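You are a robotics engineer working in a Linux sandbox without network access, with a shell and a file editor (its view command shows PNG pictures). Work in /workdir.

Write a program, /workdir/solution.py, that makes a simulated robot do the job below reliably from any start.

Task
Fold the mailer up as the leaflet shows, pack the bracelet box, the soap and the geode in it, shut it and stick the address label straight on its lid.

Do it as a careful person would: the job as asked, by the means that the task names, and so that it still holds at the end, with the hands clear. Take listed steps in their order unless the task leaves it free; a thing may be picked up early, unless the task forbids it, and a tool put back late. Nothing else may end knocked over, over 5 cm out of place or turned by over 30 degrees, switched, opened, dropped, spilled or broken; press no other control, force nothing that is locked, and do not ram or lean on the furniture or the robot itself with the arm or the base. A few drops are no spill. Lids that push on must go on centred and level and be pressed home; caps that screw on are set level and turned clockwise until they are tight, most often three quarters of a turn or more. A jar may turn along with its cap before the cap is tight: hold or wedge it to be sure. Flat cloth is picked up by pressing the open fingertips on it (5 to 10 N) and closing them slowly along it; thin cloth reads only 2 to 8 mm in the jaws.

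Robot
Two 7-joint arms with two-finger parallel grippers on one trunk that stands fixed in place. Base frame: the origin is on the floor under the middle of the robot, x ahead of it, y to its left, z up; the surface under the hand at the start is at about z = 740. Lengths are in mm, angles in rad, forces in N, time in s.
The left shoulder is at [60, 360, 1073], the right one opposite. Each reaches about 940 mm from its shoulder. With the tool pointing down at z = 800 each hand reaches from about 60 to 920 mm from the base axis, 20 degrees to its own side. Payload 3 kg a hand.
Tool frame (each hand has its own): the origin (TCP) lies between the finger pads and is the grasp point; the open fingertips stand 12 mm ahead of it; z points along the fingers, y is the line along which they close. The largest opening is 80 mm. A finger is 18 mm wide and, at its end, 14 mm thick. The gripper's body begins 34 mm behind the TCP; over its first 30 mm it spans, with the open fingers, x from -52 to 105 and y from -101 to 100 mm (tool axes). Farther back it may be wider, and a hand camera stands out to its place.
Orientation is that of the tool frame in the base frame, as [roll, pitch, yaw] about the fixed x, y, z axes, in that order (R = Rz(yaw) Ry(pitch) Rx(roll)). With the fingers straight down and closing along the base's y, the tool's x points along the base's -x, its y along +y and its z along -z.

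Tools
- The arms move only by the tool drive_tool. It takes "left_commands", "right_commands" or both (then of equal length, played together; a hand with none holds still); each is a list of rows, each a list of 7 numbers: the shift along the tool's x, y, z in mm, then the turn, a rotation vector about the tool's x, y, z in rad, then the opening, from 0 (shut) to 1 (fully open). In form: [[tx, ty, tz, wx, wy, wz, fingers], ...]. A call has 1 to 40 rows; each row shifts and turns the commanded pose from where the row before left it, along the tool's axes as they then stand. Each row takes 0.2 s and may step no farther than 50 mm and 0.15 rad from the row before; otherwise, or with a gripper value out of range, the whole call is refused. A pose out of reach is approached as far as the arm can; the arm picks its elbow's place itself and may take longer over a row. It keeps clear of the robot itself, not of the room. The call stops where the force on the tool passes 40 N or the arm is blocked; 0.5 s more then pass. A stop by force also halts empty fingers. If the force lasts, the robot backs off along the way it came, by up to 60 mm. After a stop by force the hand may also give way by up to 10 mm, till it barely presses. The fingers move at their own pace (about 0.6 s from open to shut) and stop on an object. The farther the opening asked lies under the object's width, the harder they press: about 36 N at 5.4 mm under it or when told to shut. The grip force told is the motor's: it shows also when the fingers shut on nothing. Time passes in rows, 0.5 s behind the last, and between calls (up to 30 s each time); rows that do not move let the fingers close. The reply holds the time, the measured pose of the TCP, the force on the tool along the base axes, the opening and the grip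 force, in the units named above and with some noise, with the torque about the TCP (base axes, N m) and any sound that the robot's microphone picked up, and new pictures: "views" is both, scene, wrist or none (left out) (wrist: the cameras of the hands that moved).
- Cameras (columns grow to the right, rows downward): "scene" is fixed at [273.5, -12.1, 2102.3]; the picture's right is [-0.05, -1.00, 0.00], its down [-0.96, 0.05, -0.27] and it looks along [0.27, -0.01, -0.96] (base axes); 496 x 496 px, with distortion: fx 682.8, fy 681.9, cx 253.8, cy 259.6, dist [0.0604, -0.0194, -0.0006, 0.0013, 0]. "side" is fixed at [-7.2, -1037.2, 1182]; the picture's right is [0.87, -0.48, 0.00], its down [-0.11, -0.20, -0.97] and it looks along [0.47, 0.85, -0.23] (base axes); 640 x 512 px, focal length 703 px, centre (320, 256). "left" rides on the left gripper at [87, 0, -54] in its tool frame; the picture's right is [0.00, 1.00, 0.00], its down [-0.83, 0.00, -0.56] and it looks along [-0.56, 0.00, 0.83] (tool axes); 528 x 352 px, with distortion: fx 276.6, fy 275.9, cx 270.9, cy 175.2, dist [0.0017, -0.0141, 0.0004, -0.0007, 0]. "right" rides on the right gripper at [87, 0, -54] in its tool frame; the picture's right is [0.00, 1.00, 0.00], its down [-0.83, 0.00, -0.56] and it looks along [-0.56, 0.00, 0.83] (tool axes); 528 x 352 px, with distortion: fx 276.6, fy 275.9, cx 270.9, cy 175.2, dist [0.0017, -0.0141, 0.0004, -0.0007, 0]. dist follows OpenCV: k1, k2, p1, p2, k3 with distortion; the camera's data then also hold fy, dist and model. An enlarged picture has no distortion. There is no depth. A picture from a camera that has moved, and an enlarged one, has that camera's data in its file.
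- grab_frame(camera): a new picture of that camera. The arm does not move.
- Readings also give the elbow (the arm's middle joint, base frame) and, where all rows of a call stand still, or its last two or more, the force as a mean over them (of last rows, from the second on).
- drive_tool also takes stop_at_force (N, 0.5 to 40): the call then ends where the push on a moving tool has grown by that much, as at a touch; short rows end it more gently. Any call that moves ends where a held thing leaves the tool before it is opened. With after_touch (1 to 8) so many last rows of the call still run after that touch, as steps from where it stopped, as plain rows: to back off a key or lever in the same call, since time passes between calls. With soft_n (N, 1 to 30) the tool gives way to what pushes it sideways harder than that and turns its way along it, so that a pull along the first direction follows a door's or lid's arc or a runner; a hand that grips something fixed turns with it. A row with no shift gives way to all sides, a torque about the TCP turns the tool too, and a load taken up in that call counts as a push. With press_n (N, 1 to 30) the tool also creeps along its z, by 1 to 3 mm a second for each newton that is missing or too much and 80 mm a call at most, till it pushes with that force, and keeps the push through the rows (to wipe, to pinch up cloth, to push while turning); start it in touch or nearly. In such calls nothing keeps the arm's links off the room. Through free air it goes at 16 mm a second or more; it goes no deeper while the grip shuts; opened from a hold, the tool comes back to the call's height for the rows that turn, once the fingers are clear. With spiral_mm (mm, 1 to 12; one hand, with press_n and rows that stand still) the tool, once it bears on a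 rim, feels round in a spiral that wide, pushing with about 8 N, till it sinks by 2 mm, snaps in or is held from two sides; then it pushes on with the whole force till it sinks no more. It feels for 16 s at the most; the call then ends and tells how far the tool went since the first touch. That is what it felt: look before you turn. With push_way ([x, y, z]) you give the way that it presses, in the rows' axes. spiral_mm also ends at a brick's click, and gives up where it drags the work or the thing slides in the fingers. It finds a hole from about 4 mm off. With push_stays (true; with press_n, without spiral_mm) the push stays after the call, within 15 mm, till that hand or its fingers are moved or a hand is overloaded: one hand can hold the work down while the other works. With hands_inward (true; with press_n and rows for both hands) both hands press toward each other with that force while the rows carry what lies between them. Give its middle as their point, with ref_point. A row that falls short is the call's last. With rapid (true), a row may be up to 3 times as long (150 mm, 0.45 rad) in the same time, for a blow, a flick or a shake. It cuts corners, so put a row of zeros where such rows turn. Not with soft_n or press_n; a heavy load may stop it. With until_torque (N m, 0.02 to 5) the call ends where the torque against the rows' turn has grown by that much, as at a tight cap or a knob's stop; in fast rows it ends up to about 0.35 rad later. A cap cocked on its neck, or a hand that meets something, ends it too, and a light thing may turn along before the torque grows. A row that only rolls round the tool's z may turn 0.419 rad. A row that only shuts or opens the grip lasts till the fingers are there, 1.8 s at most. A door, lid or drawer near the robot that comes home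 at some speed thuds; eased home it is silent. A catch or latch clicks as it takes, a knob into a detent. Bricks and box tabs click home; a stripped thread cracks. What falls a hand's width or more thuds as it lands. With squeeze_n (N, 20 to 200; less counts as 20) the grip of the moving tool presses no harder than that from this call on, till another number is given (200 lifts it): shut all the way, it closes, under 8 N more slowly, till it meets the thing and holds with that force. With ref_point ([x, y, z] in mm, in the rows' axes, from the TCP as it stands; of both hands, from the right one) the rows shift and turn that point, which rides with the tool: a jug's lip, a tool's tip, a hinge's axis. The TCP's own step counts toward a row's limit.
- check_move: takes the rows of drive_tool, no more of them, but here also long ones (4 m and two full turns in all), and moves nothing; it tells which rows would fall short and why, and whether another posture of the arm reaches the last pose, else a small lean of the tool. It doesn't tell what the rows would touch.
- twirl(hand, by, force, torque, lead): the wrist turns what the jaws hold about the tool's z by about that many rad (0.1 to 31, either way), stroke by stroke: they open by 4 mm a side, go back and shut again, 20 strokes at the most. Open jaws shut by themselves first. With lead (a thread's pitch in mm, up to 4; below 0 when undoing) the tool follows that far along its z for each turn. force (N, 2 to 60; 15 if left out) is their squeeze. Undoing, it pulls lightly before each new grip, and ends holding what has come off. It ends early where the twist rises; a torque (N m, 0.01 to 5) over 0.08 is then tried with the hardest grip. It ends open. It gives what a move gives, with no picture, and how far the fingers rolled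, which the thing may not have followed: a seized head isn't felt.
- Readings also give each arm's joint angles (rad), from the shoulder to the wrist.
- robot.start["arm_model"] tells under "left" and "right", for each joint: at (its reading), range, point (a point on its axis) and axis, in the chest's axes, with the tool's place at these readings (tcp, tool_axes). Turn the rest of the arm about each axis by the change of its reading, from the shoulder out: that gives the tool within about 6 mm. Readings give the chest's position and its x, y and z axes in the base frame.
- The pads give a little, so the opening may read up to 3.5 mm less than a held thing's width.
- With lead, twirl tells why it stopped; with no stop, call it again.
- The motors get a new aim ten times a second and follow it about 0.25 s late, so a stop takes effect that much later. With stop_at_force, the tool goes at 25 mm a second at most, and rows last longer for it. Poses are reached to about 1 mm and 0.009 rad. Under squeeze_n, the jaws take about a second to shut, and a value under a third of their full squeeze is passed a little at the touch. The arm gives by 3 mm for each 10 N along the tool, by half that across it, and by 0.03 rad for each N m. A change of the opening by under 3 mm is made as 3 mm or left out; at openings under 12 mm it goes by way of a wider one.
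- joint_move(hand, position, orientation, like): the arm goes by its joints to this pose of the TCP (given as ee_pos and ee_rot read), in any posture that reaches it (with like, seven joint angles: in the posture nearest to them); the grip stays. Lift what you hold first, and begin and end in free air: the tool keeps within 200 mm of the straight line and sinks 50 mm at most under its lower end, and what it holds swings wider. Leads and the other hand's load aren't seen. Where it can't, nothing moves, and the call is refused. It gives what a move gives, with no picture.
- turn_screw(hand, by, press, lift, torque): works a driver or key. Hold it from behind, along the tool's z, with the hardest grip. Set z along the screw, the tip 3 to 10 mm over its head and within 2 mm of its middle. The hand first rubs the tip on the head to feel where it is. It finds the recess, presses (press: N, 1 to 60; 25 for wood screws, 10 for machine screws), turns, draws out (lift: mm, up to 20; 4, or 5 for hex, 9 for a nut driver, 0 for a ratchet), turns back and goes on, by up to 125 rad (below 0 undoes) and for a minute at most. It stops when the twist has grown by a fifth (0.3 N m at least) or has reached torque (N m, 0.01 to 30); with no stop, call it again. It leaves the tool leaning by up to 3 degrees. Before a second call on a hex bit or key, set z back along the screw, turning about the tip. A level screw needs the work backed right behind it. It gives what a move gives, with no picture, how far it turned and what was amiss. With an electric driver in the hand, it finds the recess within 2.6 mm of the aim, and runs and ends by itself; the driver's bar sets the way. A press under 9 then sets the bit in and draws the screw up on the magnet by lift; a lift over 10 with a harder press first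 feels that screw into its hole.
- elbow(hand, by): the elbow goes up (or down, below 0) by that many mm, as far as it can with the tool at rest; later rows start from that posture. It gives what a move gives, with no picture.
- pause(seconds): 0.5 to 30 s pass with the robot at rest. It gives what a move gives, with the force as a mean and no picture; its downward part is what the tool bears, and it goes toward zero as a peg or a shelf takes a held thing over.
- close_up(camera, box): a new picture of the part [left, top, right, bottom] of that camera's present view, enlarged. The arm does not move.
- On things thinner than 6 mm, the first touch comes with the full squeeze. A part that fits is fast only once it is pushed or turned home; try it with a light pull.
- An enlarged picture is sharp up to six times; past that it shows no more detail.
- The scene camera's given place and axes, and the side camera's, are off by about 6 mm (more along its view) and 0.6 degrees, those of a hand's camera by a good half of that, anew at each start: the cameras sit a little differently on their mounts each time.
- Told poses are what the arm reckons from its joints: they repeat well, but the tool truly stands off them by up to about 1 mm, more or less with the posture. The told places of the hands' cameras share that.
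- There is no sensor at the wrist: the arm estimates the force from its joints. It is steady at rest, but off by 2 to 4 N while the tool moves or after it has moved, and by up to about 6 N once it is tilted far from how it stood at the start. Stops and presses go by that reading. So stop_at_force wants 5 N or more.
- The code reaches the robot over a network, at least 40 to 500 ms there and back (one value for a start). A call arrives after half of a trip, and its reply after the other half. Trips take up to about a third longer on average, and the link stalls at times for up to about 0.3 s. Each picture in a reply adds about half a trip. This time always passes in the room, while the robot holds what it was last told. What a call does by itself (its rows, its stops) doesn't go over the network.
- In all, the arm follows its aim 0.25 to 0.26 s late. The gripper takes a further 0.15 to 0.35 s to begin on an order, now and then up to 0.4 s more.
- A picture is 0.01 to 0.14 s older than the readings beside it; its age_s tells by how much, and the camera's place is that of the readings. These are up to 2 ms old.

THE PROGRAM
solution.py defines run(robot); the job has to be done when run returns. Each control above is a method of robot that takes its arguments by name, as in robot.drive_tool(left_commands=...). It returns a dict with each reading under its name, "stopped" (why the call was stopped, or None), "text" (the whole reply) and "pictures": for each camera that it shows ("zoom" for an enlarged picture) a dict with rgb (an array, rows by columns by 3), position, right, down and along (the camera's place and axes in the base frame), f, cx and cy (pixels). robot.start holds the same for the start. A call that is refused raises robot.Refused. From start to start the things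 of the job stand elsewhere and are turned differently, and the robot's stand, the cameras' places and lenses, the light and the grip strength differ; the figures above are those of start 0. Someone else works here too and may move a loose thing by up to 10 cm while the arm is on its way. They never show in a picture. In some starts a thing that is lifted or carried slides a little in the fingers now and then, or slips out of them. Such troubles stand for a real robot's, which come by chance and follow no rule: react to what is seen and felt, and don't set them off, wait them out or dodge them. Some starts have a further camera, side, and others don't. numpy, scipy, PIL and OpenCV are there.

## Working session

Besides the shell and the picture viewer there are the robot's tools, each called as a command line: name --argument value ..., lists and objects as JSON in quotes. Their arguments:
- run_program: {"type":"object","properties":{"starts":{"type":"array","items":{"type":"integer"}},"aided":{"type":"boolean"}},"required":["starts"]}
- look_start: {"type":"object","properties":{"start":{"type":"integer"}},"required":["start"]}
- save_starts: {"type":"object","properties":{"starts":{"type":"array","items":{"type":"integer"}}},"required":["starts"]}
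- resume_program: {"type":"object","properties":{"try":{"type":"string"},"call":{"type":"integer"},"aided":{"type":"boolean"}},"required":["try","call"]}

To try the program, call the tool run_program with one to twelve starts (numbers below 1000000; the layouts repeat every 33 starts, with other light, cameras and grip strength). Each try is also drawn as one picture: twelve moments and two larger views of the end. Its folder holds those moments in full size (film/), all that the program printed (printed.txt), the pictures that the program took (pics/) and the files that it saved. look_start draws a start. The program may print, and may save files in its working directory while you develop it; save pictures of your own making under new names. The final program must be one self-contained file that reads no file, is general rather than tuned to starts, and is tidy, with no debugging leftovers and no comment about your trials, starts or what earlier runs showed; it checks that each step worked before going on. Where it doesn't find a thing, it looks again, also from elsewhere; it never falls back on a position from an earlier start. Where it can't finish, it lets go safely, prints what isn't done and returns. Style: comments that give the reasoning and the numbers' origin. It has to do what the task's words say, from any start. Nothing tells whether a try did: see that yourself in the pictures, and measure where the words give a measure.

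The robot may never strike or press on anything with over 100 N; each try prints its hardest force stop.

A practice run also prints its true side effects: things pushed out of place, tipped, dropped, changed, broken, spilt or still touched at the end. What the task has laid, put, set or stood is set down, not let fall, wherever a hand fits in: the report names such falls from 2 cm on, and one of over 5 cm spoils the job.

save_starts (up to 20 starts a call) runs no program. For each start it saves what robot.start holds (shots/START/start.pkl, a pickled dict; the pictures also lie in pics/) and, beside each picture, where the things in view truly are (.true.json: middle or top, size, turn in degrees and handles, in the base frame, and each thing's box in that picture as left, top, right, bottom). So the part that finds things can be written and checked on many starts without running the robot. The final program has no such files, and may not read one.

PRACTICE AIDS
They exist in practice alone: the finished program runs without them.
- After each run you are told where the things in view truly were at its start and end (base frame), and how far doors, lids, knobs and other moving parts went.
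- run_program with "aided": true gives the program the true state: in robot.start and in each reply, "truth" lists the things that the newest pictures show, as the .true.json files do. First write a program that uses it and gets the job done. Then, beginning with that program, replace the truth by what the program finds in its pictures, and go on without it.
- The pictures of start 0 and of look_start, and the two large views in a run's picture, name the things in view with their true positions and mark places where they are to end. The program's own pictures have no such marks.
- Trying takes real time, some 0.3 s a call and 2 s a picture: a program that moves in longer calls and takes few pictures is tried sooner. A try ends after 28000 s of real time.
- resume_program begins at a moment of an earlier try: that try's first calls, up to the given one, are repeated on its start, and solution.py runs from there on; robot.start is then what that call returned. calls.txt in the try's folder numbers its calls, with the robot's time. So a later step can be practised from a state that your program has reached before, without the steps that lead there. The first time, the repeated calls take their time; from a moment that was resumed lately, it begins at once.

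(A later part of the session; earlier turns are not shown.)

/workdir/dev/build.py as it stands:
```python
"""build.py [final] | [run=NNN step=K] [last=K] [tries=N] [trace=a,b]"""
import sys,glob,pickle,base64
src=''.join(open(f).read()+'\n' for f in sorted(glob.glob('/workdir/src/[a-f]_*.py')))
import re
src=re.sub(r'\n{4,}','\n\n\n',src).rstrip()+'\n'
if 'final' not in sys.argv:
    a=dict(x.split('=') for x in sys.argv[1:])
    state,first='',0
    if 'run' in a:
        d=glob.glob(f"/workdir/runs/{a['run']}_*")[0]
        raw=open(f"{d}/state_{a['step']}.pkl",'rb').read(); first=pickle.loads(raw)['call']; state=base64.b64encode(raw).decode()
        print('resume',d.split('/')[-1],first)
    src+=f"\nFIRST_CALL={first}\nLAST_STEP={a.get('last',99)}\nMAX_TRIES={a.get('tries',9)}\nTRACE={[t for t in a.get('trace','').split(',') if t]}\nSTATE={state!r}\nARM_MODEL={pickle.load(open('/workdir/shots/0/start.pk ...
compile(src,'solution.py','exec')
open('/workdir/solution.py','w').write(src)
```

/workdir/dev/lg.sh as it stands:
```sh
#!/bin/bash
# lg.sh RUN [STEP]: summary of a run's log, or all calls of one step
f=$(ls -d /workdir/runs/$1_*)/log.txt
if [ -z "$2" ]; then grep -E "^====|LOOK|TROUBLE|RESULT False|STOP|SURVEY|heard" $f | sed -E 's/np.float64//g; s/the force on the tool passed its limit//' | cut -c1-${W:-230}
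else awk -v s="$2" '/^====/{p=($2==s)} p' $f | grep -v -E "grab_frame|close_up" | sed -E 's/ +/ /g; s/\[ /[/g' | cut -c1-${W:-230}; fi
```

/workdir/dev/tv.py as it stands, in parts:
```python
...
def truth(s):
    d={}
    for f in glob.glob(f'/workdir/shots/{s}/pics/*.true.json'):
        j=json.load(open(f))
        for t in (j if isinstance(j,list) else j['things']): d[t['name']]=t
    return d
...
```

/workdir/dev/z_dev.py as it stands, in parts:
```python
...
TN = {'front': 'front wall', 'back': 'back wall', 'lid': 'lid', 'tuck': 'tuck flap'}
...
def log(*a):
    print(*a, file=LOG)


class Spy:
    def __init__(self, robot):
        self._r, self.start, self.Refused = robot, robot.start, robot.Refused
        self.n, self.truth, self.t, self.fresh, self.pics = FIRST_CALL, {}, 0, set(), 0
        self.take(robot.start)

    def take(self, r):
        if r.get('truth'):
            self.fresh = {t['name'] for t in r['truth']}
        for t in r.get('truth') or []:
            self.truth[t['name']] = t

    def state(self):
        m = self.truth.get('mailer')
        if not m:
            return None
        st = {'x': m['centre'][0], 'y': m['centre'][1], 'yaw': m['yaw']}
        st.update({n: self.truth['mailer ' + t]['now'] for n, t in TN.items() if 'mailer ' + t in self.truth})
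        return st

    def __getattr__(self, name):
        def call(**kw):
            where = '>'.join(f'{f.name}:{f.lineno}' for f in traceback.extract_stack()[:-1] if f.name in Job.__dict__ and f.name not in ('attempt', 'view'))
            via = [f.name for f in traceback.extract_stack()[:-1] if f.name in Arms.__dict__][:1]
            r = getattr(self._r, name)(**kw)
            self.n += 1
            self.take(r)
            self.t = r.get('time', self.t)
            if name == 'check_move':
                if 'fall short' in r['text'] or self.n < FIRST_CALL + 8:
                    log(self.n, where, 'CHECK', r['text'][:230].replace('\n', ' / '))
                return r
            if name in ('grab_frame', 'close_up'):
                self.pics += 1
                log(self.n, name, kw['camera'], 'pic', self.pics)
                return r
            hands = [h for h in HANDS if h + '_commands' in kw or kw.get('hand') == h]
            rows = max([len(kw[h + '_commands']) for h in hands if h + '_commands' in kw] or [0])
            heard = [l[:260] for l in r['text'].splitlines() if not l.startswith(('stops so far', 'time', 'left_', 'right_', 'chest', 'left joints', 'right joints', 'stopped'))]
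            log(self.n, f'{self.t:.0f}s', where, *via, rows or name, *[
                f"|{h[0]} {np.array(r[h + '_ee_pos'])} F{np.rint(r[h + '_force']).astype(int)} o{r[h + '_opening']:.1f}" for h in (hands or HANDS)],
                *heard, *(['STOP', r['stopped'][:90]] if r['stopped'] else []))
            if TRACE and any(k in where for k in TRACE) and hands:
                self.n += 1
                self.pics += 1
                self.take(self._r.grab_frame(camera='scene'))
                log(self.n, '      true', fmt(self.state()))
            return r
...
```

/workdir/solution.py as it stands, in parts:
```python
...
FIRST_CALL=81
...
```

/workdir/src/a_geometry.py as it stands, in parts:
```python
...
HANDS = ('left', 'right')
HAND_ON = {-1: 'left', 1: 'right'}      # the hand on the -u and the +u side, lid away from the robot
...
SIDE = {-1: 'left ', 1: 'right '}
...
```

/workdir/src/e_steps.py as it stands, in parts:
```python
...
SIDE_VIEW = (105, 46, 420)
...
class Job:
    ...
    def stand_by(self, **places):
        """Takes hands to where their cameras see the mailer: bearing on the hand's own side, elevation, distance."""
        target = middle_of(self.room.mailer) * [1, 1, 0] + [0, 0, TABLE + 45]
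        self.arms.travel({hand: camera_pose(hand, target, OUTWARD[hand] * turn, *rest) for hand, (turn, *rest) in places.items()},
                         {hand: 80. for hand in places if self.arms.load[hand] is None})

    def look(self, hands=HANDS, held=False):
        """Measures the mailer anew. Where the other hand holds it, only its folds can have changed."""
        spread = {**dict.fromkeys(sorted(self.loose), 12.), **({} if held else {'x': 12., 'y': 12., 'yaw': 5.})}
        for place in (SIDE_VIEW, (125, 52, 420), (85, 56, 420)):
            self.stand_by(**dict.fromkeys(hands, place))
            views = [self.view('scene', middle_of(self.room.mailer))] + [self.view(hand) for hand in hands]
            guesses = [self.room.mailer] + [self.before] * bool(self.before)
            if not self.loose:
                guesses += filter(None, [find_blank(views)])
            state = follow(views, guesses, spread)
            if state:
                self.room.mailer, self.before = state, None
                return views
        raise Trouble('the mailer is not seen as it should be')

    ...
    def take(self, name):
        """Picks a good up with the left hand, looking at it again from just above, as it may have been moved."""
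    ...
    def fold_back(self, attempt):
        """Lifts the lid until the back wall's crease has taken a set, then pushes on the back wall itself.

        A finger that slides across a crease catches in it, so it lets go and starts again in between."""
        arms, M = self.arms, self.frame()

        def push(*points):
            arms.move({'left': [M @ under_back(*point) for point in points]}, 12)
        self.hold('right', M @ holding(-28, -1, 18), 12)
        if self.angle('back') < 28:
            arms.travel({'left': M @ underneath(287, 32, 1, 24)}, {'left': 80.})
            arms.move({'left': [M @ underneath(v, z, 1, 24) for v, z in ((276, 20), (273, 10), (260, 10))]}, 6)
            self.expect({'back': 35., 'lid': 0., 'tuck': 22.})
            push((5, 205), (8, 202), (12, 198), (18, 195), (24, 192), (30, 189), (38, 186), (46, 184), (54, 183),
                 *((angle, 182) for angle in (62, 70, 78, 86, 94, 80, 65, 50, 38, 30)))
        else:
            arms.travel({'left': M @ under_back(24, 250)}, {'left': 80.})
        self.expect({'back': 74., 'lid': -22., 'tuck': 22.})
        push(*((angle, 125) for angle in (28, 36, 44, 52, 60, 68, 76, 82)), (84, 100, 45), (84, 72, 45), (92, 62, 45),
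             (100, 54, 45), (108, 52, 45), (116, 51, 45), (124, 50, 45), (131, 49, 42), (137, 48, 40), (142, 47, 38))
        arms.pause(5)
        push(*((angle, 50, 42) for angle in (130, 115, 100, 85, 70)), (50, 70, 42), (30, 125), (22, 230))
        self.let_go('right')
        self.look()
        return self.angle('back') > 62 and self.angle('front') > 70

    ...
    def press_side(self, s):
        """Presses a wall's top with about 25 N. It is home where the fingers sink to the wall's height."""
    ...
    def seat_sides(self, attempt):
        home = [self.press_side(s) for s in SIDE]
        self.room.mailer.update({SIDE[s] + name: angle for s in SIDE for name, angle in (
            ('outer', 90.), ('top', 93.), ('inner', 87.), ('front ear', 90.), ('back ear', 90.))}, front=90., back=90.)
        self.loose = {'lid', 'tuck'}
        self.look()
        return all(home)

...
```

```bash
cd /workdir && grep CHECK runs/066_start6/log.txt | cut -c1-260 | head -20; dev/lg.sh 066 | sed -E 's/ +/ /g'
```

```text
84 fold_front:1363>hold:1333 CHECK every row is in reach
88 fold_front:1365>lift_edge:1347 CHECK right hand would fall short: row 3, 4, 5, 6, 7, 8, 9, 10, 11, 12 (row 3: the arm would meet the other arm; short by 3.0 mm and 0.035 rad; another posture of the arm reaches the last pose)
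89 fold_front:1365>lift_edge:1347 CHECK right hand would fall short: row 3, 4, 5, 6, 7, 8, 9, 10, 11, 12 (row 3: the arm would meet the other arm; short by 8.0 mm and 0.14 rad; another posture of the arm reaches the last pose)
90 fold_front:1365>lift_edge:1347 CHECK right hand would fall short: row 3, 4, 5, 6, 7, 8, 9, 10, 11, 12 (row 3: the arm would meet the other arm; short by 17.0 mm and 0.14 rad; another posture of the arm reaches the last pose)
91 fold_front:1365>lift_edge:1347 CHECK right hand would fall short: row 6, 7, 8, 9, 10, 11, 12 (row 6: the arm would meet the other arm; short by 12.0 mm and 0.0 rad; another posture of the arm reaches the last pose)
101 fold_front:1367>look:1130>stand_by:1123 CHECK right hand would fall short: row 1, 2, 3, 4, 5, 6, 7, 8, 9, 10, 11, 12 (row 1: the arm would meet the other arm; short by 30.0 mm and 0.0 rad; another posture of the arm reaches the last pose)
102 fold_front:1367>look:1130>stand_by:1123 CHECK right hand would fall short: row 1, 2, 3, 4, 5, 6, 7, 8, 9, 10, 11, 12 (row 1: the arm would meet the other arm; short by 18.0 mm and 0.0 rad; another posture of the arm reaches the last pose)
103 fold_front:1367>look:1130>stand_by:1123 CHECK right hand would fall short: row 1, 2, 3, 4, 5, 6, 7, 8, 9, 10, 11, 12 (row 1: the arm would meet the other arm; short by 4.0 mm and 0.0 rad; another posture of the arm reaches the last pose)
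104 fold_front:1367>look:1130>stand_by:1123 CHECK right hand would fall short: row 1, 2, 3, 4, 5, 6, 7, 8, 9, 10, 11, 12 (row 1: the arm would meet the other arm; short by 4.0 mm and 0.0 rad; another posture of the arm reaches the last pose)
105 fold_front:1367>look:1130>stand_by:1123 CHECK right hand would fall short: row 1, 2, 3, 4, 5, 6, 7, 8, 9, 10, 11, 12 (row 1: the arm would meet the other arm; short by 18.0 mm and 0.0 rad; another posture of the arm reaches the last pose)
==== 3 fold the front wall (from call 83, 147 s, real 0 s)
 LOOK x=525 y=89 yaw=-0 F=21 [0.1s 0.99]
 LOOK x=525 y=90 yaw=-0 F=79 [0.2s 1.00]
==== 4 raise the end of the lid (from call 122, 205 s, real 68 s)
 LOOK x=526 y=90 yaw=-0 F=79 T=21 [0.2s 0.99]
==== 5 fold the back wall (from call 142, 236 s, real 94 s)
 LOOK x=527 y=89 yaw=-0 F=79 B=74 L=-20 T=16 [0.4s 0.99]
==== 6 turn the box (from call 161, 287 s, real 144 s)
 LOOK x=469 y=167 yaw=-90 F=80 B=65 L=-24 T=15 [0.5s 0.99]
==== 7 fold the right ears (from call 173, 314 s, real 183 s)
 LOOK x=479 y=171 yaw=-87 F=71(-3.9) B=69(-9.2) L=-24 T=15 rbe=82 rfe=90 [0.7s 0.99]
==== 8 fold the left ears (from call 198, 368 s, real 249 s)
 LOOK x=481 y=171 yaw=-87 F=75(-4.7) B=70(-9.1) L=-24 T=15 lbe=86(+4.9) lfe=88(+3.4) rbe=83 rfe=88 [0.7s 0.99]
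==== 9 raise the side flaps (from call 223, 424 s, real 314 s)
 LOOK x=481 y=171 yaw=-87 F=75(-4.7) B=70(-9.0) L=-24 T=15 lbe=90(+9.2) lfe=89(+4.2) lo=33 lt=10(+4.3) li=-4(-5.1) rbe=86(+4.8) rfe=87 ro=31 rt=18(+11.9) ri=-11(-12.2) [1.2s 0.99]
==== 10 roll the right wall (from call 242, 458 s, real 351 s)
269 516s roll_side:1549>press_side:1564 land 12 |r [483.6 84.7 814.6] F[-8 -4 28] o0.0 heard: click, click
 LOOK x=486 y=171 yaw=-87 F=89 B=87 L=-18 T=22 lbe=89(+8.5) lfe=89(+4.1) lo=26(-5.2) lt=16(+11.1) li=-12(-13.0) rbe=83(-6.9) rfe=84(-5.2) ro=88 rt=82 ri=95 [1.2s 0.98]
==== 11 roll the left wall (from call 276, 522 s, real 434 s)
297 566s roll_side:1549>press_side:1564 land 12 |l [480.2 257.4 813.2] F[-7 2 29] o0.0 heard: click, click
 LOOK x=488(+1.5) y=170 yaw=-87 F=87 B=89 L=-18 T=21 lbe=84(-5.6) lfe=83(-6.4) lo=90 lt=84(-8.7) li=95(+8.5) rbe=85(-5.0) rfe=84(-5.6) ro=90 rt=80(-3.0) ri=95 [1.2s 0.98]
==== 12 press the side walls home (from call 306, 576 s, real 554 s)
 TROUBLE no clear way for the right hand
 LOOK x=491(+2.8) y=170 yaw=-87 F=86(-4.1) B=92 L=-21 T=21 lbe=85(-4.9) lfe=82(-7.9) lo=91 lt=83(-10.0) li=95(+8.7) rbe=86(-3.9) rfe=83(-6.9) ro=90 rt=77(-6.4) ri=95 [0.6s 0.97]
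 TROUBLE no clear way for the right hand
 LOOK x=490(+1.6) y=171 yaw=-87 F=87(-3.1) B=90 L=-19 T=21 lbe=84(-5.1) lfe=82(-7.5) lo=91 lt=82(-11.3) li=95(+8.8) rbe=85(-4.5) rfe=83(-6.5) ro=89 rt=63(-20.6) ri=95 [0.5s 0.98]
```

```bash
cd /workdir && cat > dev/lg.sh <<'EOF'
#!/bin/bash
# lg.sh RUN [STEP...]: summary of a run's log, or all calls of some steps
f=$(ls -d /workdir/runs/$1_*)/log.txt; shift
if [ -z "$1" ]; then grep -E "^====|LOOK|TROUBLE|RESULT False|STOP|SURVEY|heard|out of reach" $f | sed -E 's/np.float64//g; s/the force on the tool passed its limit//; s/ +/ /g' | cut -c1-${W:-230}
else for s in "$@"; do awk -v s="$s" '/^====/{p=($2==s)} p' $f | grep -v -E "grab_frame|close_up|CHECK|stand_by" | sed -E 's/ +/ /g; s/\[ /[/g; s/^([0-9]+) [0-9]+s [a-z_]+:/\1 /; s/>[a-z_]+:/>/g; s/ o80.0//g; s/([0-9]{3})\.[0-9]? /\1 /g' | cut -c1-${W:-200}; done; fi
EOF
dev/lg.sh 066 3 4 5 6 7 9 10
```

```text
==== 3 fold the front wall (from call 83, 147 s, real 0 s)
85 1363>1333 travel 13 |l [525 116 784 ] F[0 0 0]
86 1363>1334 land 3 |l [524 115 762.4] F[2 -1 0]
87 1363>1334 land 11 |l [524 115 757.1] F[-8 1 30]
93 1365>1347 travel 21 |r [548 -44.4 780.7] F[0 1 3] o0.0
94 1365>1348 feel 3 |r [550 -43.8 756.8] F[1 2 0] o0.0
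95 1365>1348 feel 5 |r [550 -43.6 752.1] F[-2 0 7] o0.0
96 1365>1349 move 1 |r [549 -43.7 752.3] F[1 2 0] o0.0
97 1365>1352 move 7 |r [550 -35.5 752.9] F[0 -5 -1] o0.0
98 1365>1357 move 10 |r [550 -20. 792.2] F[-1 -7 2] o0.0
99 1365>1358 pause pause |l [525 115 757.1] F[-6 1 29] |r [550 -19.7 792.4] F[-1 -6 2] o0.0
100 1365>1359 move 7 |r [550 -42. 806.7] F[1 2 0] o0.0
 LOOK x=525 y=89 yaw=-0 F=21 [0.1s 0.99]
111 1370 travel 12 |r [524 -44.3 777 ] F[2 2 1] o79.4
112 1371 move 4 |r [524 -43.8 760.2] F[1 2 3] o79.4
113 1373 move 18 |r [525 53.7 779 ] F[0 -2 7] o79.4
114 1375 pause pause |l [525 115 757.2] F[-5 1 28] |r [525 54.3 778.2] F[0 -2 7] o79.4
115 1376 move 13 |r [524 -17.9 815.9] F[3 4 0] o79.4
116 1377>1337 move 3 |l [524 116 758.2] F[2 -1 -1]
117 1377>1338 move 3 |l [524 115 784.1] F[2 1 -1]
 LOOK x=525 y=90 yaw=-0 F=79 [0.2s 1.00]
 RESULT True
==== 4 raise the end of the lid (from call 122, 205 s, real 68 s)
124 1383>1333 travel 13 |r [526 237 785.5] F[0 0 0] o79.4
125 1383>1334 land 3 |r [524 238 762.2] F[2 2 1] o79.4
126 1383>1334 land 11 |r [525 238 757.3] F[-1 0 18] o79.6
128 1384>1347 travel 16 |l [549 417 781.1] F[0 0 1]
129 1384>1348 feel 4 |l [549 417 757.4] F[0 -1 1]
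130 1384>1348 feel 5 |l [550 417 752.4] F[-1 -2 7] o79.8
131 1384>1349 move 1 |l [550 417 752.6] F[0 -1 1]
132 1384>1352 move 7 |l [550 412 752.9] F[0 11 0] o78.8
133 1384>1357 move 10 |l [550 398 788.5] F[0 8 2] o79.2
134 1384>1358 pause pause |l [550 398 788.6] F[0 8 2] o79.2 |r [525 238 757.2] F[-2 -1 19] o79.6
135 1384>1359 move 7 |l [549 418 803.6] F[1 1 -2]
136 1386>1337 move 3 |r [524 238 758.5] F[2 1 1] o79.4
137 1386>1338 move 3 |r [525 237 784.6] F[0 2 -2] o79.4
 LOOK x=526 y=90 yaw=-0 F=79 T=21 [0.2s 0.99]
 RESULT True
==== 5 fold the back wall (from call 142, 236 s, real 94 s)
144 1398>1333 travel 14 |r [526 64.5 784.4] F[0 2 2] o79.4
145 1398>1334 land 3 |r [524 66.2 761.6] F[0 3 1] o79.4
146 1398>1334 land 12 |r [525 66.2 756.8] F[-6 -7 26] o79.4
148 1400 travel 11 |l [525 388 779.8] F[2 0 0]
149 1401 move 8 |l [525 363 758 ] F[3 4 0]
150 1403 move 40 |l [525 212 913.7] F[2 -1 -1]
151 1403 move 13 |l [525 316 833 ] F[2 -2 0]
152 1408 move 34 |l [527 122 780.6] F[0 7 21]
153 1410 pause pause |l [527 122 779.9] F[1 6 19] |r [527 64.6 756.8] F[-3 -8 23] o79.6
154 1411 move 27 |l [525 371 828 ] F[2 0 0]
155 1412>1337 move 3 |r [524 66.1 757.3] F[1 1 1] o79.4
156 1412>1338 move 3 |r [525 65.8 783.6] F[1 2 0] o79.4
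 LOOK x=527 y=89 yaw=-0 F=79 B=74 L=-20 T=16 [0.4s 0.99]
 RESULT True
==== 6 turn the box (from call 161, 287 s, real 144 s)
163 1420 travel 15 |r [550 28.1 838.3] F[0 2 0] o35.7
164 1421 move 7 |r [552 28.4 787.6] F[-1 1 2] o35.7
165 1422 grip 1 |r [551 28.4 788.2] F[0 2 0] o2.9
166 1428 move 37 |r [413 143 787.8] F[1 -1 3] o2.9
167 1429 grip 1 |r [414 144 787.6] F[0 2 0] o31.9
168 1430 move 5 |r [413 143 837 ] F[0 2 -1] o31.9
 LOOK x=469 y=167 yaw=-90 F=80 B=65 L=-24 T=15 [0.5s 0.99]
 RESULT True
==== 7 fold the right ears (from call 173, 314 s, real 183 s)
175 1443>1333 travel 13 |l [468 345 782.9] F[-1 0 2] o70.1
176 1443>1334 land 3 |l [468 344 759.3] F[1 2 3] o70.1
177 1443>1334 land 10 |l [468 345 754.9] F[-6 1 33] o70.1
179 1449 travel 15 |r [560 6.7 783 ] F[0 1 0] o0.0
180 1450 move 3 |r [560 33. 783.4] F[2 0 0] o0.0
181 1452 move 22 |r [485 95.7 773.4] F[1 1 0] o0.0
182 1453 pause pause |l [468 345 754.9] F[-6 1 33] o70.1 |r [485 95.4 773.4] F[1 0 -1] o0.0
183 1454 move 10 |r [494 42.4 782.4] F[0 3 0] o0.0
184 1455 move 8 |r [495 2.3 842.8] F[-2 1 0] o0.0
186 1449 travel 17 |r [387 37.8 824.4] F[0 2 1] o0.0
187 1450 move 4 |r [387 36.3 784.4] F[2 2 0] o0.0
188 1452 move 18 |r [446 94.1 781.5] F[1 -1 2] o0.0
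189 1453 pause pause |l [470 350 754.9] F[0 13 31] o70.1 |r [446 93.9 781.5] F[1 -1 2] o0.0
190 1454 move 10 |r [437 43.4 783.3] F[0 2 0] o0.0
191 1455 move 8 |r [436 3.8 842.9] F[0 4 0] o0.0
192 1456>1337 move 3 |l [468 345 756.5] F[-1 1 0] o70.1
193 1456>1338 move 3 |l [468 344 782.8] F[1 1 0] o70.1
 LOOK x=479 y=171 yaw=-87 F=71(-3.9) B=69(-9.2) L=-24 T=15 rbe=82 rfe=90 [0.7s 0.99]
 RESULT True
==== 9 raise the side flaps (from call 223, 424 s, real 314 s)
225 1476 travel 15 |l [468 447 779.6] F[1 -1 0] |r [491 -103 779.1] F[-1 1 2] o79.6
226 1477 feel 3 |l [468 446 757.4] F[-1 0 0] |r [493 -105 757.4] F[1 1 1] o79.6
227 1477 feel 5 |l [468 447 752.2] F[-2 0 8] |r [493 -104 752.3] F[0 1 9] o79.6
228 1479 move 1 |l [468 446 752.7] F[-1 0 0] |r [493 -104 752.5] F[1 2 2] o79.6
229 1480 move 6 |l [468 438 753 ] F[1 8 0] o79.0 |r [493 -96.1 752.8] F[-1 -6 1] o78.8
230 1485 move 8 |l [469 431 791.6] F[1 6 1] o79.4 |r [492 -88.8 790.8] F[0 -2 0] o79.2
231 1486 pause pause |l [469 431 791.6] F[1 6 1] o79.4 |r [492 -88.8 790.7] F[-1 -2 0] o79.2
232 1487 move 7 |l [469 447 760.3] F[2 0 1] |r [492 -104 760.2] F[-1 2 0] o79.6
233 1488 move 5 |l [468 447 752.7] F[1 1 2] |r [493 -105 752.6] F[2 2 1] o79.6
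234 1489 move 6 |l [469 439 752.9] F[1 6 -1] o79.4 |r [492 -96.4 752.4] F[0 -3 3] o79.2
235 1490 move 14 |l [473 350 861.8] F[0 2 0] |r [487 -8.7 861.4] F[-1 -1 0] o79.6
236 1491 pause pause |l [473 350 861.8] F[0 2 0] |r [488 -8.1 861.6] F[1 -1 0] o79.6
237 1492 move 11 |l [469 456 831.9] F[2 -1 -2] |r [492 -113 831.1] F[-1 2 0] o79.6
 LOOK x=481 y=171 yaw=-87 F=75(-4.7) B=70(-9.0) L=-24 T=15 lbe=90(+9.2) lfe=89(+4.2) lo=33 lt=10(+4.3) li=-4(-5.1) rbe=86(+4.8) rfe=87 ro=31 rt=18(+11.9) ri=-11(-12.2) [1.2s 0.99]
 RESULT True
==== 10 roll the right wall (from call 242, 458 s, real 351 s)
244 1516 travel 18 |l [423 239 837.4] F[0 1 2] o50.0 |r [480 -109 792.5] F[1 2 2] o79.6
245 1517 move 5 |l [423 239 788.1] F[2 0 0] o50.0
246 1518 grip 1 |l [423 239 788.2] F[1 0 0] o2.9
247 1521 move 2 |l [423 239 787.7] F[-2 1 12] o2.9
248 1524 move 5 |r [478 -77.8 778.8] F[-1 0 1] o79.6
249 1526 move 22 |r [471 67.4 813.8] F[-1 -3 2] o79.4
250 1530 move 1 |l [424 239 786.9] F[1 -1 1] o39.7
251 1531 move 6 |l [423 238 838.1] F[1 -1 1] o39.7
253 1532 travel 25 |l [657 359 854.3] F[1 0 1] o0.0
254 1533 move 29 |l [559 239 933.8] F[3 0 0] o0.0
255 1534 move 1 |r [471 69.1 809.9] F[-1 3 6] o79.8
256 1537 move 3 |r [471 78.3 804.8] F[1 2 2] o60.0
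257 1537 move 2 |r [470 82.7 806 ] F[0 0 2] o48.3
258 1537 move 2 |r [470 87.4 808.4] F[-1 0 0] o37.8
259 1538 move 11 |r [470 93.6 772.7] F[-1 1 4] o38.0
260 1539 move 3 |r [470 87.5 772.3] F[-2 0 1] o25.5
261 1540 move 2 |r [470 84.4 772.6] F[-2 4 2] o16.3
262 1541 move 2 |r [470 80.8 772.7] F[-1 2 1] o9.1
263 1545 move 14 |l [594 356 916.4] F[2 -2 1] o0.0
264 1546 grip 1 |r [470 80.9 772.6] F[-1 2 2] o30.2
265 1547 move 7 |r [470 81.3 836.8] F[0 1 -1] o30.2
267 1549>1563 travel 8 |r [482 83.5 839.5] F[0 2 1] o0.0
268 1549>1564 land 3 |r [483 83.4 818.8] F[0 1 1] o0.0
269 1549>1564 land 12 |r [483 84.7 814.6] F[-8 -4 28] o0.0 heard: click, click
270 1549>1566>1337 move 3 |r [484 83.7 815 ] F[-2 2 4] o0.0
271 1549>1566>1338 move 3 |r [484 83.1 839.3] F[0 1 -2] o0.0
 LOOK x=486 y=171 yaw=-87 F=89 B=87 L=-18 T=22 lbe=89(+8.5) lfe=89(+4.1) lo=26(-5.2) lt=16(+11.1) li=-12(-13.0) rbe=83(-6.9) rfe=84(-5.2) ro=88 rt=82 ri=95 [1.2s 0.98]
 RESULT True
```

```bash
cd /workdir && python3 - <<'EOF'
p='src/e_steps.py'; s=open(p).read()
s=s.replace("""        home = [self.press_side(s) for s in SIDE]
""","""        home = []
        for s in (1, -1):
            home.append(self.press_side(s))
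            self.stand_by(**{HAND_ON[s]: SIDE_VIEW})
""")
s=s.replace("(131, 49, 42), (137, 48, 40), (142, 47, 38))","(131, 49, 42), (136, 48, 40), (140, 47, 38))")
s=s.replace("spread = {**dict.fromkeys(sorted(self.loose), 12.), **({} if held else {'x': 12., 'y': 12., 'yaw': 5.})}",
"""spread = {name: 3. if name.endswith('top') else 12. for name in sorted(self.loose)}     # a wall's top is too narrow to see
        spread.update({} if held else {'x': 12., 'y': 12., 'yaw': 5.})""")
open(p,'w').write(s)
p='dev/z_dev.py'; s=open(p).read()
s=s.replace("""        def call(**kw):
""","""        def call(**kw):
            keys = [k for k in kw if k.endswith('_commands')]
            if name == 'drive_tool' and len(kw[keys[0]]) > 2 and any(f'{f.name}:{f.lineno}'.startswith(tuple(SPLIT)) for f in traceback.extract_stack()) \\
                    and not any(f.name == 'travel' for f in traceback.extract_stack()):
                for i in range(0, len(kw[keys[0]]), 2):
                    r = call(**{**kw, **{k: kw[k][i:i + 2] for k in keys}})
                    if r['stopped']:
                        break
                return r
""")
s=s.replace("for h in (hands or HANDS)],","for h in (HANDS if SPLIT else hands or HANDS)],")
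s=s.replace("if 'fall short' in r['text'] or self.n < FIRST_CALL + 8:","if 'fall short' in r['text']:")
# stale truth is not compared
s=s.replace("for n, t in TN.items() if 'mailer ' + t in self.truth})","for n, t in TN.items() if 'mailer ' + t in self.truth and self.seen['mailer ' + t] >= self.moved})")
s=s.replace("""            self.truth[t['name']] = t
""","""            self.truth[t['name']] = t
            if r.get('pictures'):
                self.seen[t['name']] = self.n
            self.seen.setdefault(t['name'], -1)
""")
s=s.replace("        self.take(robot.start)","        self.seen, self.moved = {}, 0\n        self.take(robot.start)")
s=s.replace("""            hands = [h for h in HANDS if h + '_commands' in kw or""","""            self.moved = self.n
            hands = [h for h in HANDS if h + '_commands' in kw or""")
open(p,'w').write(s)
p='dev/build.py'; s=open(p).read()
s=s.replace("\\nSTATE=","\\nSPLIT={[t for t in a.get('split','').split(',') if t]}\\nSTATE=")
open(p,'w').write(s)
EOF
python3 dev/build.py run=066 step=12 tries=2
```

```text
resume 066_start6 306
```

```bash
cd /workdir && wc -l runs/066_start6/calls.txt; sed -n '300,308p' runs/066_start6/calls.txt; grep -E "^30[0-8] " runs/066_start6/log.txt | cut -c1-80
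```

```text
332 runs/066_start6/calls.txt
300 569.1 s drive_tool
301 570.9 s drive_tool
302 571.0 s check_move
303 575.8 s drive_tool
304 575.9 s close_up
305 576.1 s grab_frame
306 576.2 s grab_frame
307 577.6 s check_move
308 582.2 s drive_tool
300 569s roll_side:1551 move 1 |r [435.8  97.9 787.4] F[-1  0  2] o40.5
301 571s roll_side:1552 move 6 |r [435.7  98.2 838.2] F[-1  2 -1] o40.5
303 576s roll_side:1553>look:1130>stand_by:1123 travel 21 |l [ 451.9  365.3 1049
304 close_up scene pic 28
305 grab_frame left pic 29
306 grab_frame right pic 30
308 582s seat_sides:1570>press_side:1563 travel 20 |l [481.  258.3 838.7] F[1 1 
```

resume_program --try "066_start6" --call 306 --aided true

```text
start 6: the program ran to its end; ended at 969 s after 226 calls; force stops 0; side effects: none; picture: runs/067_start6/film.png
truly, at the start (base frame, mm): mailer middle [565.0, 2.0, 741.0], turned -112.0 degrees; bracelet box middle [594.0, 269.0, 749.0], turned 32.0 degrees; mailer inside top [568.0, 1.0, 743.0], turned -112.0 degrees; soap middle [520.0, 485.0, 749.0], turned -167.0 degrees; geode middle [437.0, 333.0, 749.0], turned -65.0 degrees; address label middle [523.0, -281.0, 815.0], turned -91.0 degrees; mailer right outer wall middle [519.0, -111.0, 741.0], turned to -0.0 degrees (shut 90.0, open 0.0); mailer right wall top middle [507.0, -141.0, 741.0], turned to 0.0 degrees (shut 90.0, open 0.0); mailer right inner wall middle [495.0, -171.0, 741.0], turned to 0.0 degrees (shut 90.0, open 0.0); mailer left front ear middle [532.0, 138.0, 741.0], turned to -0.0 degrees (shut 90.0, open 0.0); mailer right back ear middle [598.0, -134.0, 741.0], turned to 0.0 degrees (shut 90.0, open 0.0); mailer right front ear middle [446.0, -72.0, 741.0], turned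 to -0.0 degrees (shut 90.0, open 0.0); label feeder middle [583.0, -283.0, 777.0], turned -91.0 degrees; mailer left inner wall middle [635.0, 175.0, 741.0], turned to 0.0 degrees (shut 90.0, open 0.0); mailer back wall middle [642.0, -29.0, 741.0], turned to -0.0 degrees (shut 90.0, open 0.0); mailer front wall middle [488.0, 33.0, 741.0], turned to 0.0 degrees (shut 90.0, open 0.0)
truly, at the end (base frame, mm): mailer middle [496.0, 167.0, 741.0], turned -87.0 degrees; bracelet box middle [494.0, 207.0, 752.0], turned 94.0 degrees; mailer inside top [500.0, 167.0, 743.0], turned -87.0 degrees; soap middle [497.0, 208.0, 771.0], turned -87.0 degrees; geode middle [503.0, 132.0, 752.0], turned -87.0 degrees; address label middle [500.0, 152.0, 799.0], turned -86.0 degrees; mailer left wall top middle [491.0, 257.0, 799.0], turned to 92.8 degrees (shut 90.0, open 0.0); mailer right wall top middle [501.0, 77.0, 800.0], turned to 88.8 degrees (shut 90.0, open 0.0); mailer left lid wing middle [493.0, 249.0, 776.0], turned to 88.9 degrees (shut 90.0, open 0.0); mailer left front ear middle [461.0, 255.0, 769.0], turned to 89.5 degrees (shut 90.0, open 0.0); mailer left outer wall middle [491.0, 260.0, 771.0], turned to 89.5 degrees (shut 90.0, open 0.0); mailer right front ear middle [471.0, 75.0, 769.0], turned to 89.5 degrees (shut 90.0, open 0.0); mailer left inner wall middle [492.0, 253.0, 771.0], turned to 86.5 degrees (shut 90.0, open 0.0); mailer right lid wing middle [502.0, 85.0, 776.0], turned to 88.9 degrees (shut 90.0, open 0.0); mailer right outer wall middle [501.0, 74.0, 771.0], turned to 89.5 degrees (shut 90.0, open 0.0); mailer right inner wall middle [501.0, 81.0, 771.0], turned to 90.5 degrees (shut 90.0, open 0.0)
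truly, parts that move: mailer right outer wall turns from 90 (shut) to 0 (open) degrees: -0 at the start, -0.2 to 90.5 on the way, 89.5 at the end; mailer right wall top turns from 90 (shut) to 0 (open) degrees: 0 at the start, -0.3 to 90.2 on the way, 88.8 at the end; mailer right inner wall turns from 90 (shut) to 0 (open) degrees: 0 at the start, 0 to 106 on the way, 90.5 at the end; mailer left front ear turns from 90 (shut) to 0 (open) degrees: -0 at the start, -6.2 to 146 on the way, 89.5 at the end; mailer right back ear turns from 90 (shut) to 0 (open) degrees: 0 at the start, -6.6 to 140.1 on the way, 89.5 at the end; mailer right front ear turns from 90 (shut) to 0 (open) degrees: -0 at the start, -6.2 to 151.3 on the way, 89.5 at the end; mailer left inner wall turns from 90 (shut) to 0 (open) degrees: 0 at the start, 0 to 108.5 on the way, 86.5 at the end; mailer back wall turns from 90 (shut) to 0 (open) degrees: -0 at the start, -0 to 138 on the way, 91.1 at the end
fold the tuck flap: no clear way for the right hand
ALL DONE
532 calls, 969 s, real 396 s
```

```bash
cd /workdir && dev/lg.sh 067; dev/lg.sh 067 12 13 16
```

```text
==== 12 press the side walls home (from call 308, 577 s, real 0 s)
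 LOOK x=489(+1.1) y=170(-1.0) yaw=-87 F=90 B=90 L=-19 T=21 lbe=90 lfe=90 lo=90 lt=93 li=87 rbe=90 rfe=90 ro=90 rt=93(+3.8) ri=87(-3.1) [0.2s 0.98]
==== 13 pack the bracelet box (from call 329, 610 s, real 23 s)
==== 14 pack the geode (from call 348, 640 s, real 46 s)
==== 15 pack the soap (from call 368, 672 s, real 72 s)
==== 16 fold the tuck flap (from call 387, 704 s, real 96 s)
 TROUBLE no clear way for the right hand
 LOOK x=487 y=165(-1.4) yaw=-87 F=90 B=90 L=-19 T=21 lbe=90 lfe=90 lo=90 lt=93 li=87 rbe=90 rfe=90 ro=90 rt=93(+4.2) ri=87(-3.5) [0.2s 0.97]
 LOOK x=487 y=165(-1.4) yaw=-87 F=90 B=90 L=-23 T=84 lbe=90 lfe=90 lo=90 lt=93 li=87 rbe=90 rfe=90 ro=90 rt=93(+4.2) ri=87(-3.5) [0.3s 0.98]
==== 17 fold the left wing (from call 405, 733 s, real 126 s)
 LOOK x=487 y=165(-1.4) yaw=-86 F=90 B=90 L=-13(+3.0) T=83 lbe=90 lfe=90 lw=86 lo=90 lt=93 li=87 rbe=90 rfe=90 ro=90 rt=93(+4.2) ri=87 [0.4s 0.97]
==== 18 fold the right wing (from call 423, 768 s, real 169 s)
 LOOK x=487 y=165(-1.4) yaw=-86 F=90 B=90 L=-12(+3.1) T=83 lbe=90 lfe=90 lw=86 lo=90 lt=93 li=87 rbe=90 rfe=90 rw=86 ro=90 rt=93(+4.2) ri=87 [0.4s 0.97]
==== 19 lower the lid (from call 441, 805 s, real 210 s)
 LOOK x=491 y=165 yaw=-87 F=90 B=90 L=27 T=83 lbe=90 lfe=90 lw=86 lo=90 lt=93 li=87 rbe=90 rfe=90 rw=86 ro=90 rt=93(+4.2) ri=87 [0.4s 0.97]
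==== 20 shut the lid (from call 453, 827 s, real 230 s)
460 843s shut_lid:1652 move 9 |r [455.4 162.5 825.5] F[1 1 3] o30.4 STOP stopped in row 4 (right hand): the held thing left the tool; the commanded pose is now the
 LOOK x=494(-1.6) y=166(-1.4) yaw=-87 F=90 B=90 L=96 T=90 lbe=90 lfe=90 lw=86(-3.0) lo=90 lt=93 li=87 rbe=90 rfe=90 rw=86(-2.9) ro=90 rt=93(+4.2) ri=87(-3.5) [0.4s 0.97]
==== 21 peel the label off (from call 470, 859 s, real 263 s)
==== 22 lay the label on the lid (from call 481, 880 s, real 279 s)
==== 23 smooth the label down (from call 498, 916 s, real 334 s)
 LOOK x=494(-1.6) y=165(-1.5) yaw=-87 F=90 B=90 L=99 T=90 lbe=90 lfe=90 lw=86(-3.0) lo=90 lt=93 li=87 rbe=90 rfe=90 rw=86(-2.9) ro=90 rt=93(+4.2) ri=87(-3.5) [0.3s 0.97]
 LOOK x=495(-1.5) y=165(-1.6) yaw=-87 F=90 B=90 L=99 T=90 lbe=90 lfe=90 lw=86(-3.0) lo=90 lt=93 li=87 rbe=90 rfe=90 rw=86(-2.9) ro=90 rt=93(+4.2) ri=87(-3.5) [0.2s 0.97]
==== 12 press the side walls home (from call 308, 577 s, real 0 s)
310 1573>1564 travel 18 |r [492 81.7 838.8] F[0 1 0] o0.0
311 1573>1565 land 3 |r [490 82.4 818.9] F[0 0 1] o0.0
312 1573>1565 land 12 |r [490 83.3 813.8] F[-6 -4 25] o0.0
313 1573>1567>1338 move 3 |r [490 82.2 814.7] F[0 2 1] o0.0
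314 1573>1567>1339 move 3 |r [491 81.4 839.9] F[0 1 -1] o0.0
318 1573>1564 travel 20 |l [480 258 839.4] F[0 1 1] o0.0
319 1573>1565 land 3 |l [482 257 819.3] F[1 -1 1] o0.0
320 1573>1565 land 12 |l [482 256 813.5] F[-6 -1 28] o0.0
321 1573>1567>1338 move 3 |l [482 257 814.1] F[1 -1 1] o0.0
322 1573>1567>1339 move 3 |l [482 257 839.8] F[0 -1 -2] o0.0
 LOOK x=489(+1.1) y=170(-1.0) yaw=-87 F=90 B=90 L=-19 T=21 lbe=90 lfe=90 lo=90 lt=93 li=87 rbe=90 rfe=90 ro=90 rt=93(+3.8) ri=87(-3.1) [0.2s 0.98]
 RESULT True
==== 13 pack the bracelet box (from call 329, 610 s, real 23 s)
333 1285>1225 travel 12 |l [784 390 859 ] F[0 1 0] o79.4
 GOOD bracelet box (array([785.5, 389.5]), -90) ([783.0, 389.0, 749.0], 90.0, 0)
336 1285>1237 travel 4 |l [785 388 796.3] F[1 0 2] o79.4
337 1285>1238 move 6 |l [785 390 760.9] F[-1 1 1] o79.4
338 1285>1239 grip 1 |l [785 390 760.8] F[-1 1 1] o54.5
339 1285>1244 move 5 |l [785 389 811.3] F[1 0 0] o54.3
341 1288>1250 travel 38 |l [487 206 852.7] F[1 1 -1] o54.3
342 1288>1253 move 8 |l [489 205 777.4] F[0 0 0] o54.3
343 1288>1254 move 3 |l [489 205 769.3] F[0 0 0] o54.3
344 1288>1256 grip 1 |l [489 205 769.4] F[0 0 0] o63.5
345 1288>1257 move 9 |l [489 205 853.9] F[0 0 -2] o63.5
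347 1289 travel 8 |l [489 206 938.9] F[1 1 -1]
 GOOD bracelet box (array([489.2, 205.7]), -87) ([486.0, 206.0, 752.0], 93.0, 0)
 RESULT True
==== 16 fold the tuck flap (from call 387, 704 s, real 96 s)
 TROUBLE no clear way for the right hand
388 1774 withdraw pause |l [488 205 953.5] F[0 1 -2] |r [454 -16.2 1049.3] F[0 1 -1]
 LOOK x=487 y=165(-1.4) yaw=-87 F=90 B=90 L=-19 T=21 lbe=90 lfe=90 lo=90 lt=93 li=87 rbe=90 rfe=90 ro=90 rt=93(+4.2) ri=87(-3.5) [0.2s 0.97]
395 1591 travel 12 |r [579 169 984.1] F[0 0 -1] o0.0
396 1592 move 3 |r [573 169 964 ] F[2 0 3] o0.0
397 1593 move 5 |r [573 169 959.3] F[1 2 6] o0.0
398 1595 move 33 |r [538 167 888.3] F[0 3 5] o0.0
399 1596 pause pause |l [454 364 1048.3] F[1 -1 1] |r [538 167 888 ] F[0 3 4] o0.0
400 1597 move 8 |r [535 167 960 ] F[0 3 -1] o0.0
 LOOK x=487 y=165(-1.4) yaw=-87 F=90 B=90 L=-23 T=84 lbe=90 lfe=90 lo=90 lt=93 li=87 rbe=90 rfe=90 ro=90 rt=93(+4.2) ri=87(-3.5) [0.3s 0.98]
 RESULT True
```

View /workdir/runs/067_start6/film.png

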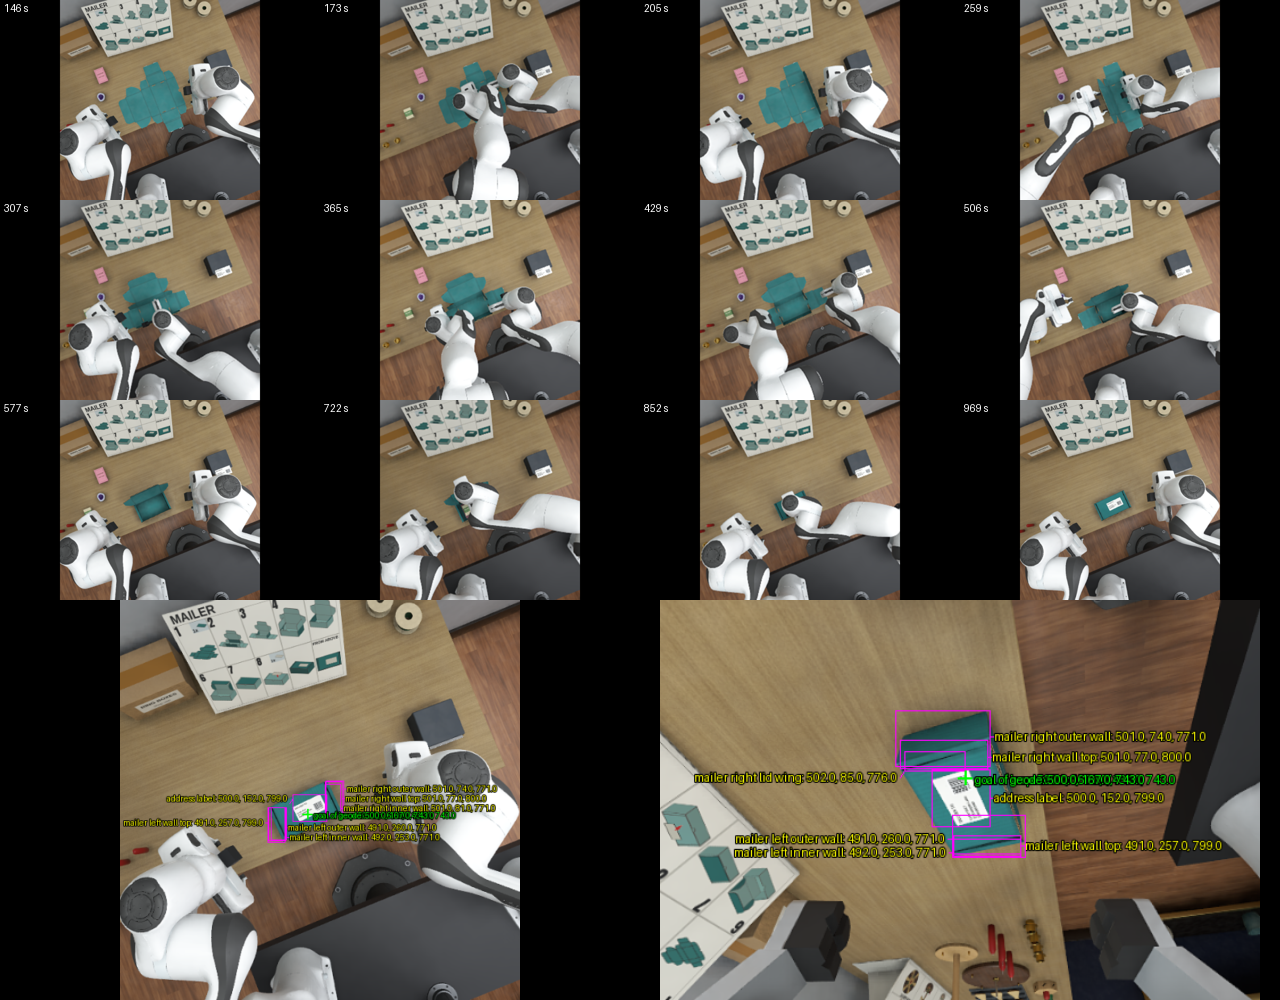

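```bash
cd /workdir
dev/lg.sh 067 20 21 22 23 | grep -v LOOK; python3 - <<'EOF'
import glob
from PIL import Image
fs=sorted(glob.glob('/workdir/runs/067_start6/pics/*.png'),key=lambda f:int(f.split('/')[-1].split('_')[0]))[-3:]
print(fs)
W=Image.new('RGB',(1680,560))
for k,f in enumerate(fs):
    im=Image.open(f); w,h=im.size; r=90 if k else w//6
    W.paste(im.crop((w//2-r,h//2-r,w//2+r,h//2+r)).resize((560,560),Image.LANCZOS),(560*k,0))
W.save('/tmp/m.png')
EOF
```

```text
==== 20 shut the lid (from call 453, 827 s, real 230 s)
455 1644 travel 14 |r [529 167 929 ] F[1 0 2] o45.0
456 1645 move 5 |r [504 165 891 ] F[0 2 1] o45.0
457 1647 move 10 |r [474 163 868.7] F[0 0 2] o45.0
458 1650 move 3 |r [472 163 861.4] F[0 1 2] o35.1
459 1650 move 15 |r [454 162 824.9] F[-2 1 2] o30.8
460 1652 move 9 |r [455 162 825.5] F[1 1 3] o30.4 STOP stopped in row 4 (right hand): the held thing left the tool; the commanded pose is now the
461 1652 move 4 |r [457 163 826 ] F[-2 0 2] o30.2
462 1654 move 10 |r [457 163 812.8] F[-4 -4 14] o29.6
463 1658 pause pause |l [435 353 1049.2] F[2 1 0] |r [457 163 812.8] F[-4 -3 13] o29.6
464 1659>1338 move 3 |r [457 163 820.1] F[0 2 -3] o30.2
465 1659>1339 move 3 |r [457 163 845.9] F[-1 3 -1] o30.2
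 RESULT True
==== 21 peel the label off (from call 470, 859 s, real 263 s)
472 1682>1671 travel 11 |r [507 -288 968.4] F[-1 3 0]
475 1689 travel 20 |r [502 -374 836.3] F[1 2 1] o23.8
476 1690 move 11 |r [502 -317 825.2] F[-1 1 0] o23.8
477 1691 move 3 |r [502 -318 828.2] F[1 2 0] o13.7
478 1692 move 2 |r [501 -319 833.5] F[-2 5 6] o0.2
479 1693 move 8 |r [502 -327 851.5] F[0 4 0] o0.2
480 1694 move 20 |r [501 -349 931.9] F[0 5 -2] o0.2
 RESULT True
==== 22 lay the label on the lid (from call 481, 880 s, real 279 s)
483 1709>1334 travel 10 |l [492 239 843.4] F[2 0 -1] o21.5
484 1709>1335 land 3 |l [492 240 819.3] F[3 1 0] o0.0
485 1709>1335 land 7 |l [492 240 813.3] F[1 2 14] o0.0
487 1710 travel 40 |r [477 119 884.4] F[1 2 -1] o0.2
488 1710 travel 1 |r [476 130 882.9] F[2 1 -1] o0.2
489 1711 move 5 |r [479 130 858.9] F[2 2 0] o0.2
490 1713 move 18 |r [480 112 825.3] F[2 4 2] o0.2
491 1715 move 10 |l [495 188 826.2] F[1 1 -1] o0.0
492 1716 land 1 |l [495 188 818.9] F[3 0 1] o0.0
493 1716 land 7 |l [495 188 814 ] F[1 -1 18] o0.0
494 1717 move 2 |r [480 113 826.7] F[0 5 -2] o13.1
495 1718 move 20 |r [481 82.8 826.6] F[1 5 0] o13.1
496 1719 move 4 |r [482 73.5 862 ] F[1 3 -3] o13.1
497 1720>1338 move 3 |l [495 188 821.1] F[3 -1 -1] o0.0
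498 1720>1339 move 3 |l [495 188 846.7] F[4 -2 -2] o0.0
 RESULT True
==== 23 smooth the label down (from call 498, 916 s, real 334 s)
505 1727>1334 travel 10 |l [492 240 842.8] F[2 1 0] o24.9
506 1727>1335 land 3 |l [493 239 819.4] F[2 0 0] o0.0
507 1727>1335 land 9 |l [492 239 813.3] F[0 -2 22] o0.0
509 1730 travel 13 |r [494 196 830 ] F[1 1 0] o10.4
510 1731 feel 2 |r [494 196 819.8] F[0 2 0] o0.0
511 1731 feel 5 |r [494 196 814 ] F[-1 0 5] o0.0
512 1732 move 18 |r [497 112 813.9] F[0 10 5] o0.0
513 1733 move 4 |r [499 109 829.2] F[1 2 -3] o0.0
515 1730 travel 13 |r [481 196 829.1] F[1 1 0] o0.0
516 1731 feel 2 |r [482 196 819.9] F[1 1 1] o0.0
517 1731 feel 5 |r [482 196 813.6] F[0 2 4] o0.0
518 1732 move 18 |r [486 108 813 ] F[-1 6 6] o0.0
519 1733 move 4 |r [486 107 829.2] F[0 2 0] o0.0
521 1730 travel 13 |r [507 197 828.8] F[1 2 0] o0.0
522 1731 feel 2 |r [508 197 819.6] F[1 2 1] o0.0
523 1731 feel 5 |r [508 197 814.7] F[-2 2 8] o0.0
524 1732 move 18 |r [512 110 814 ] F[0 5 5] o0.0
525 1733 move 4 |r [513 109 830.3] F[0 2 -2] o0.0
526 1734>1338 move 3 |l [493 239 818.8] F[2 0 -1] o0.0
527 1734>1339 move 3 |l [492 240 844.7] F[3 -1 -1] o0.0
 RESULT True
['/workdir/runs/067_start6/pics/586_zoom.png', '/workdir/runs/067_start6/pics/587_left.png', '/workdir/runs/067_start6/pics/588_right.png']
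```

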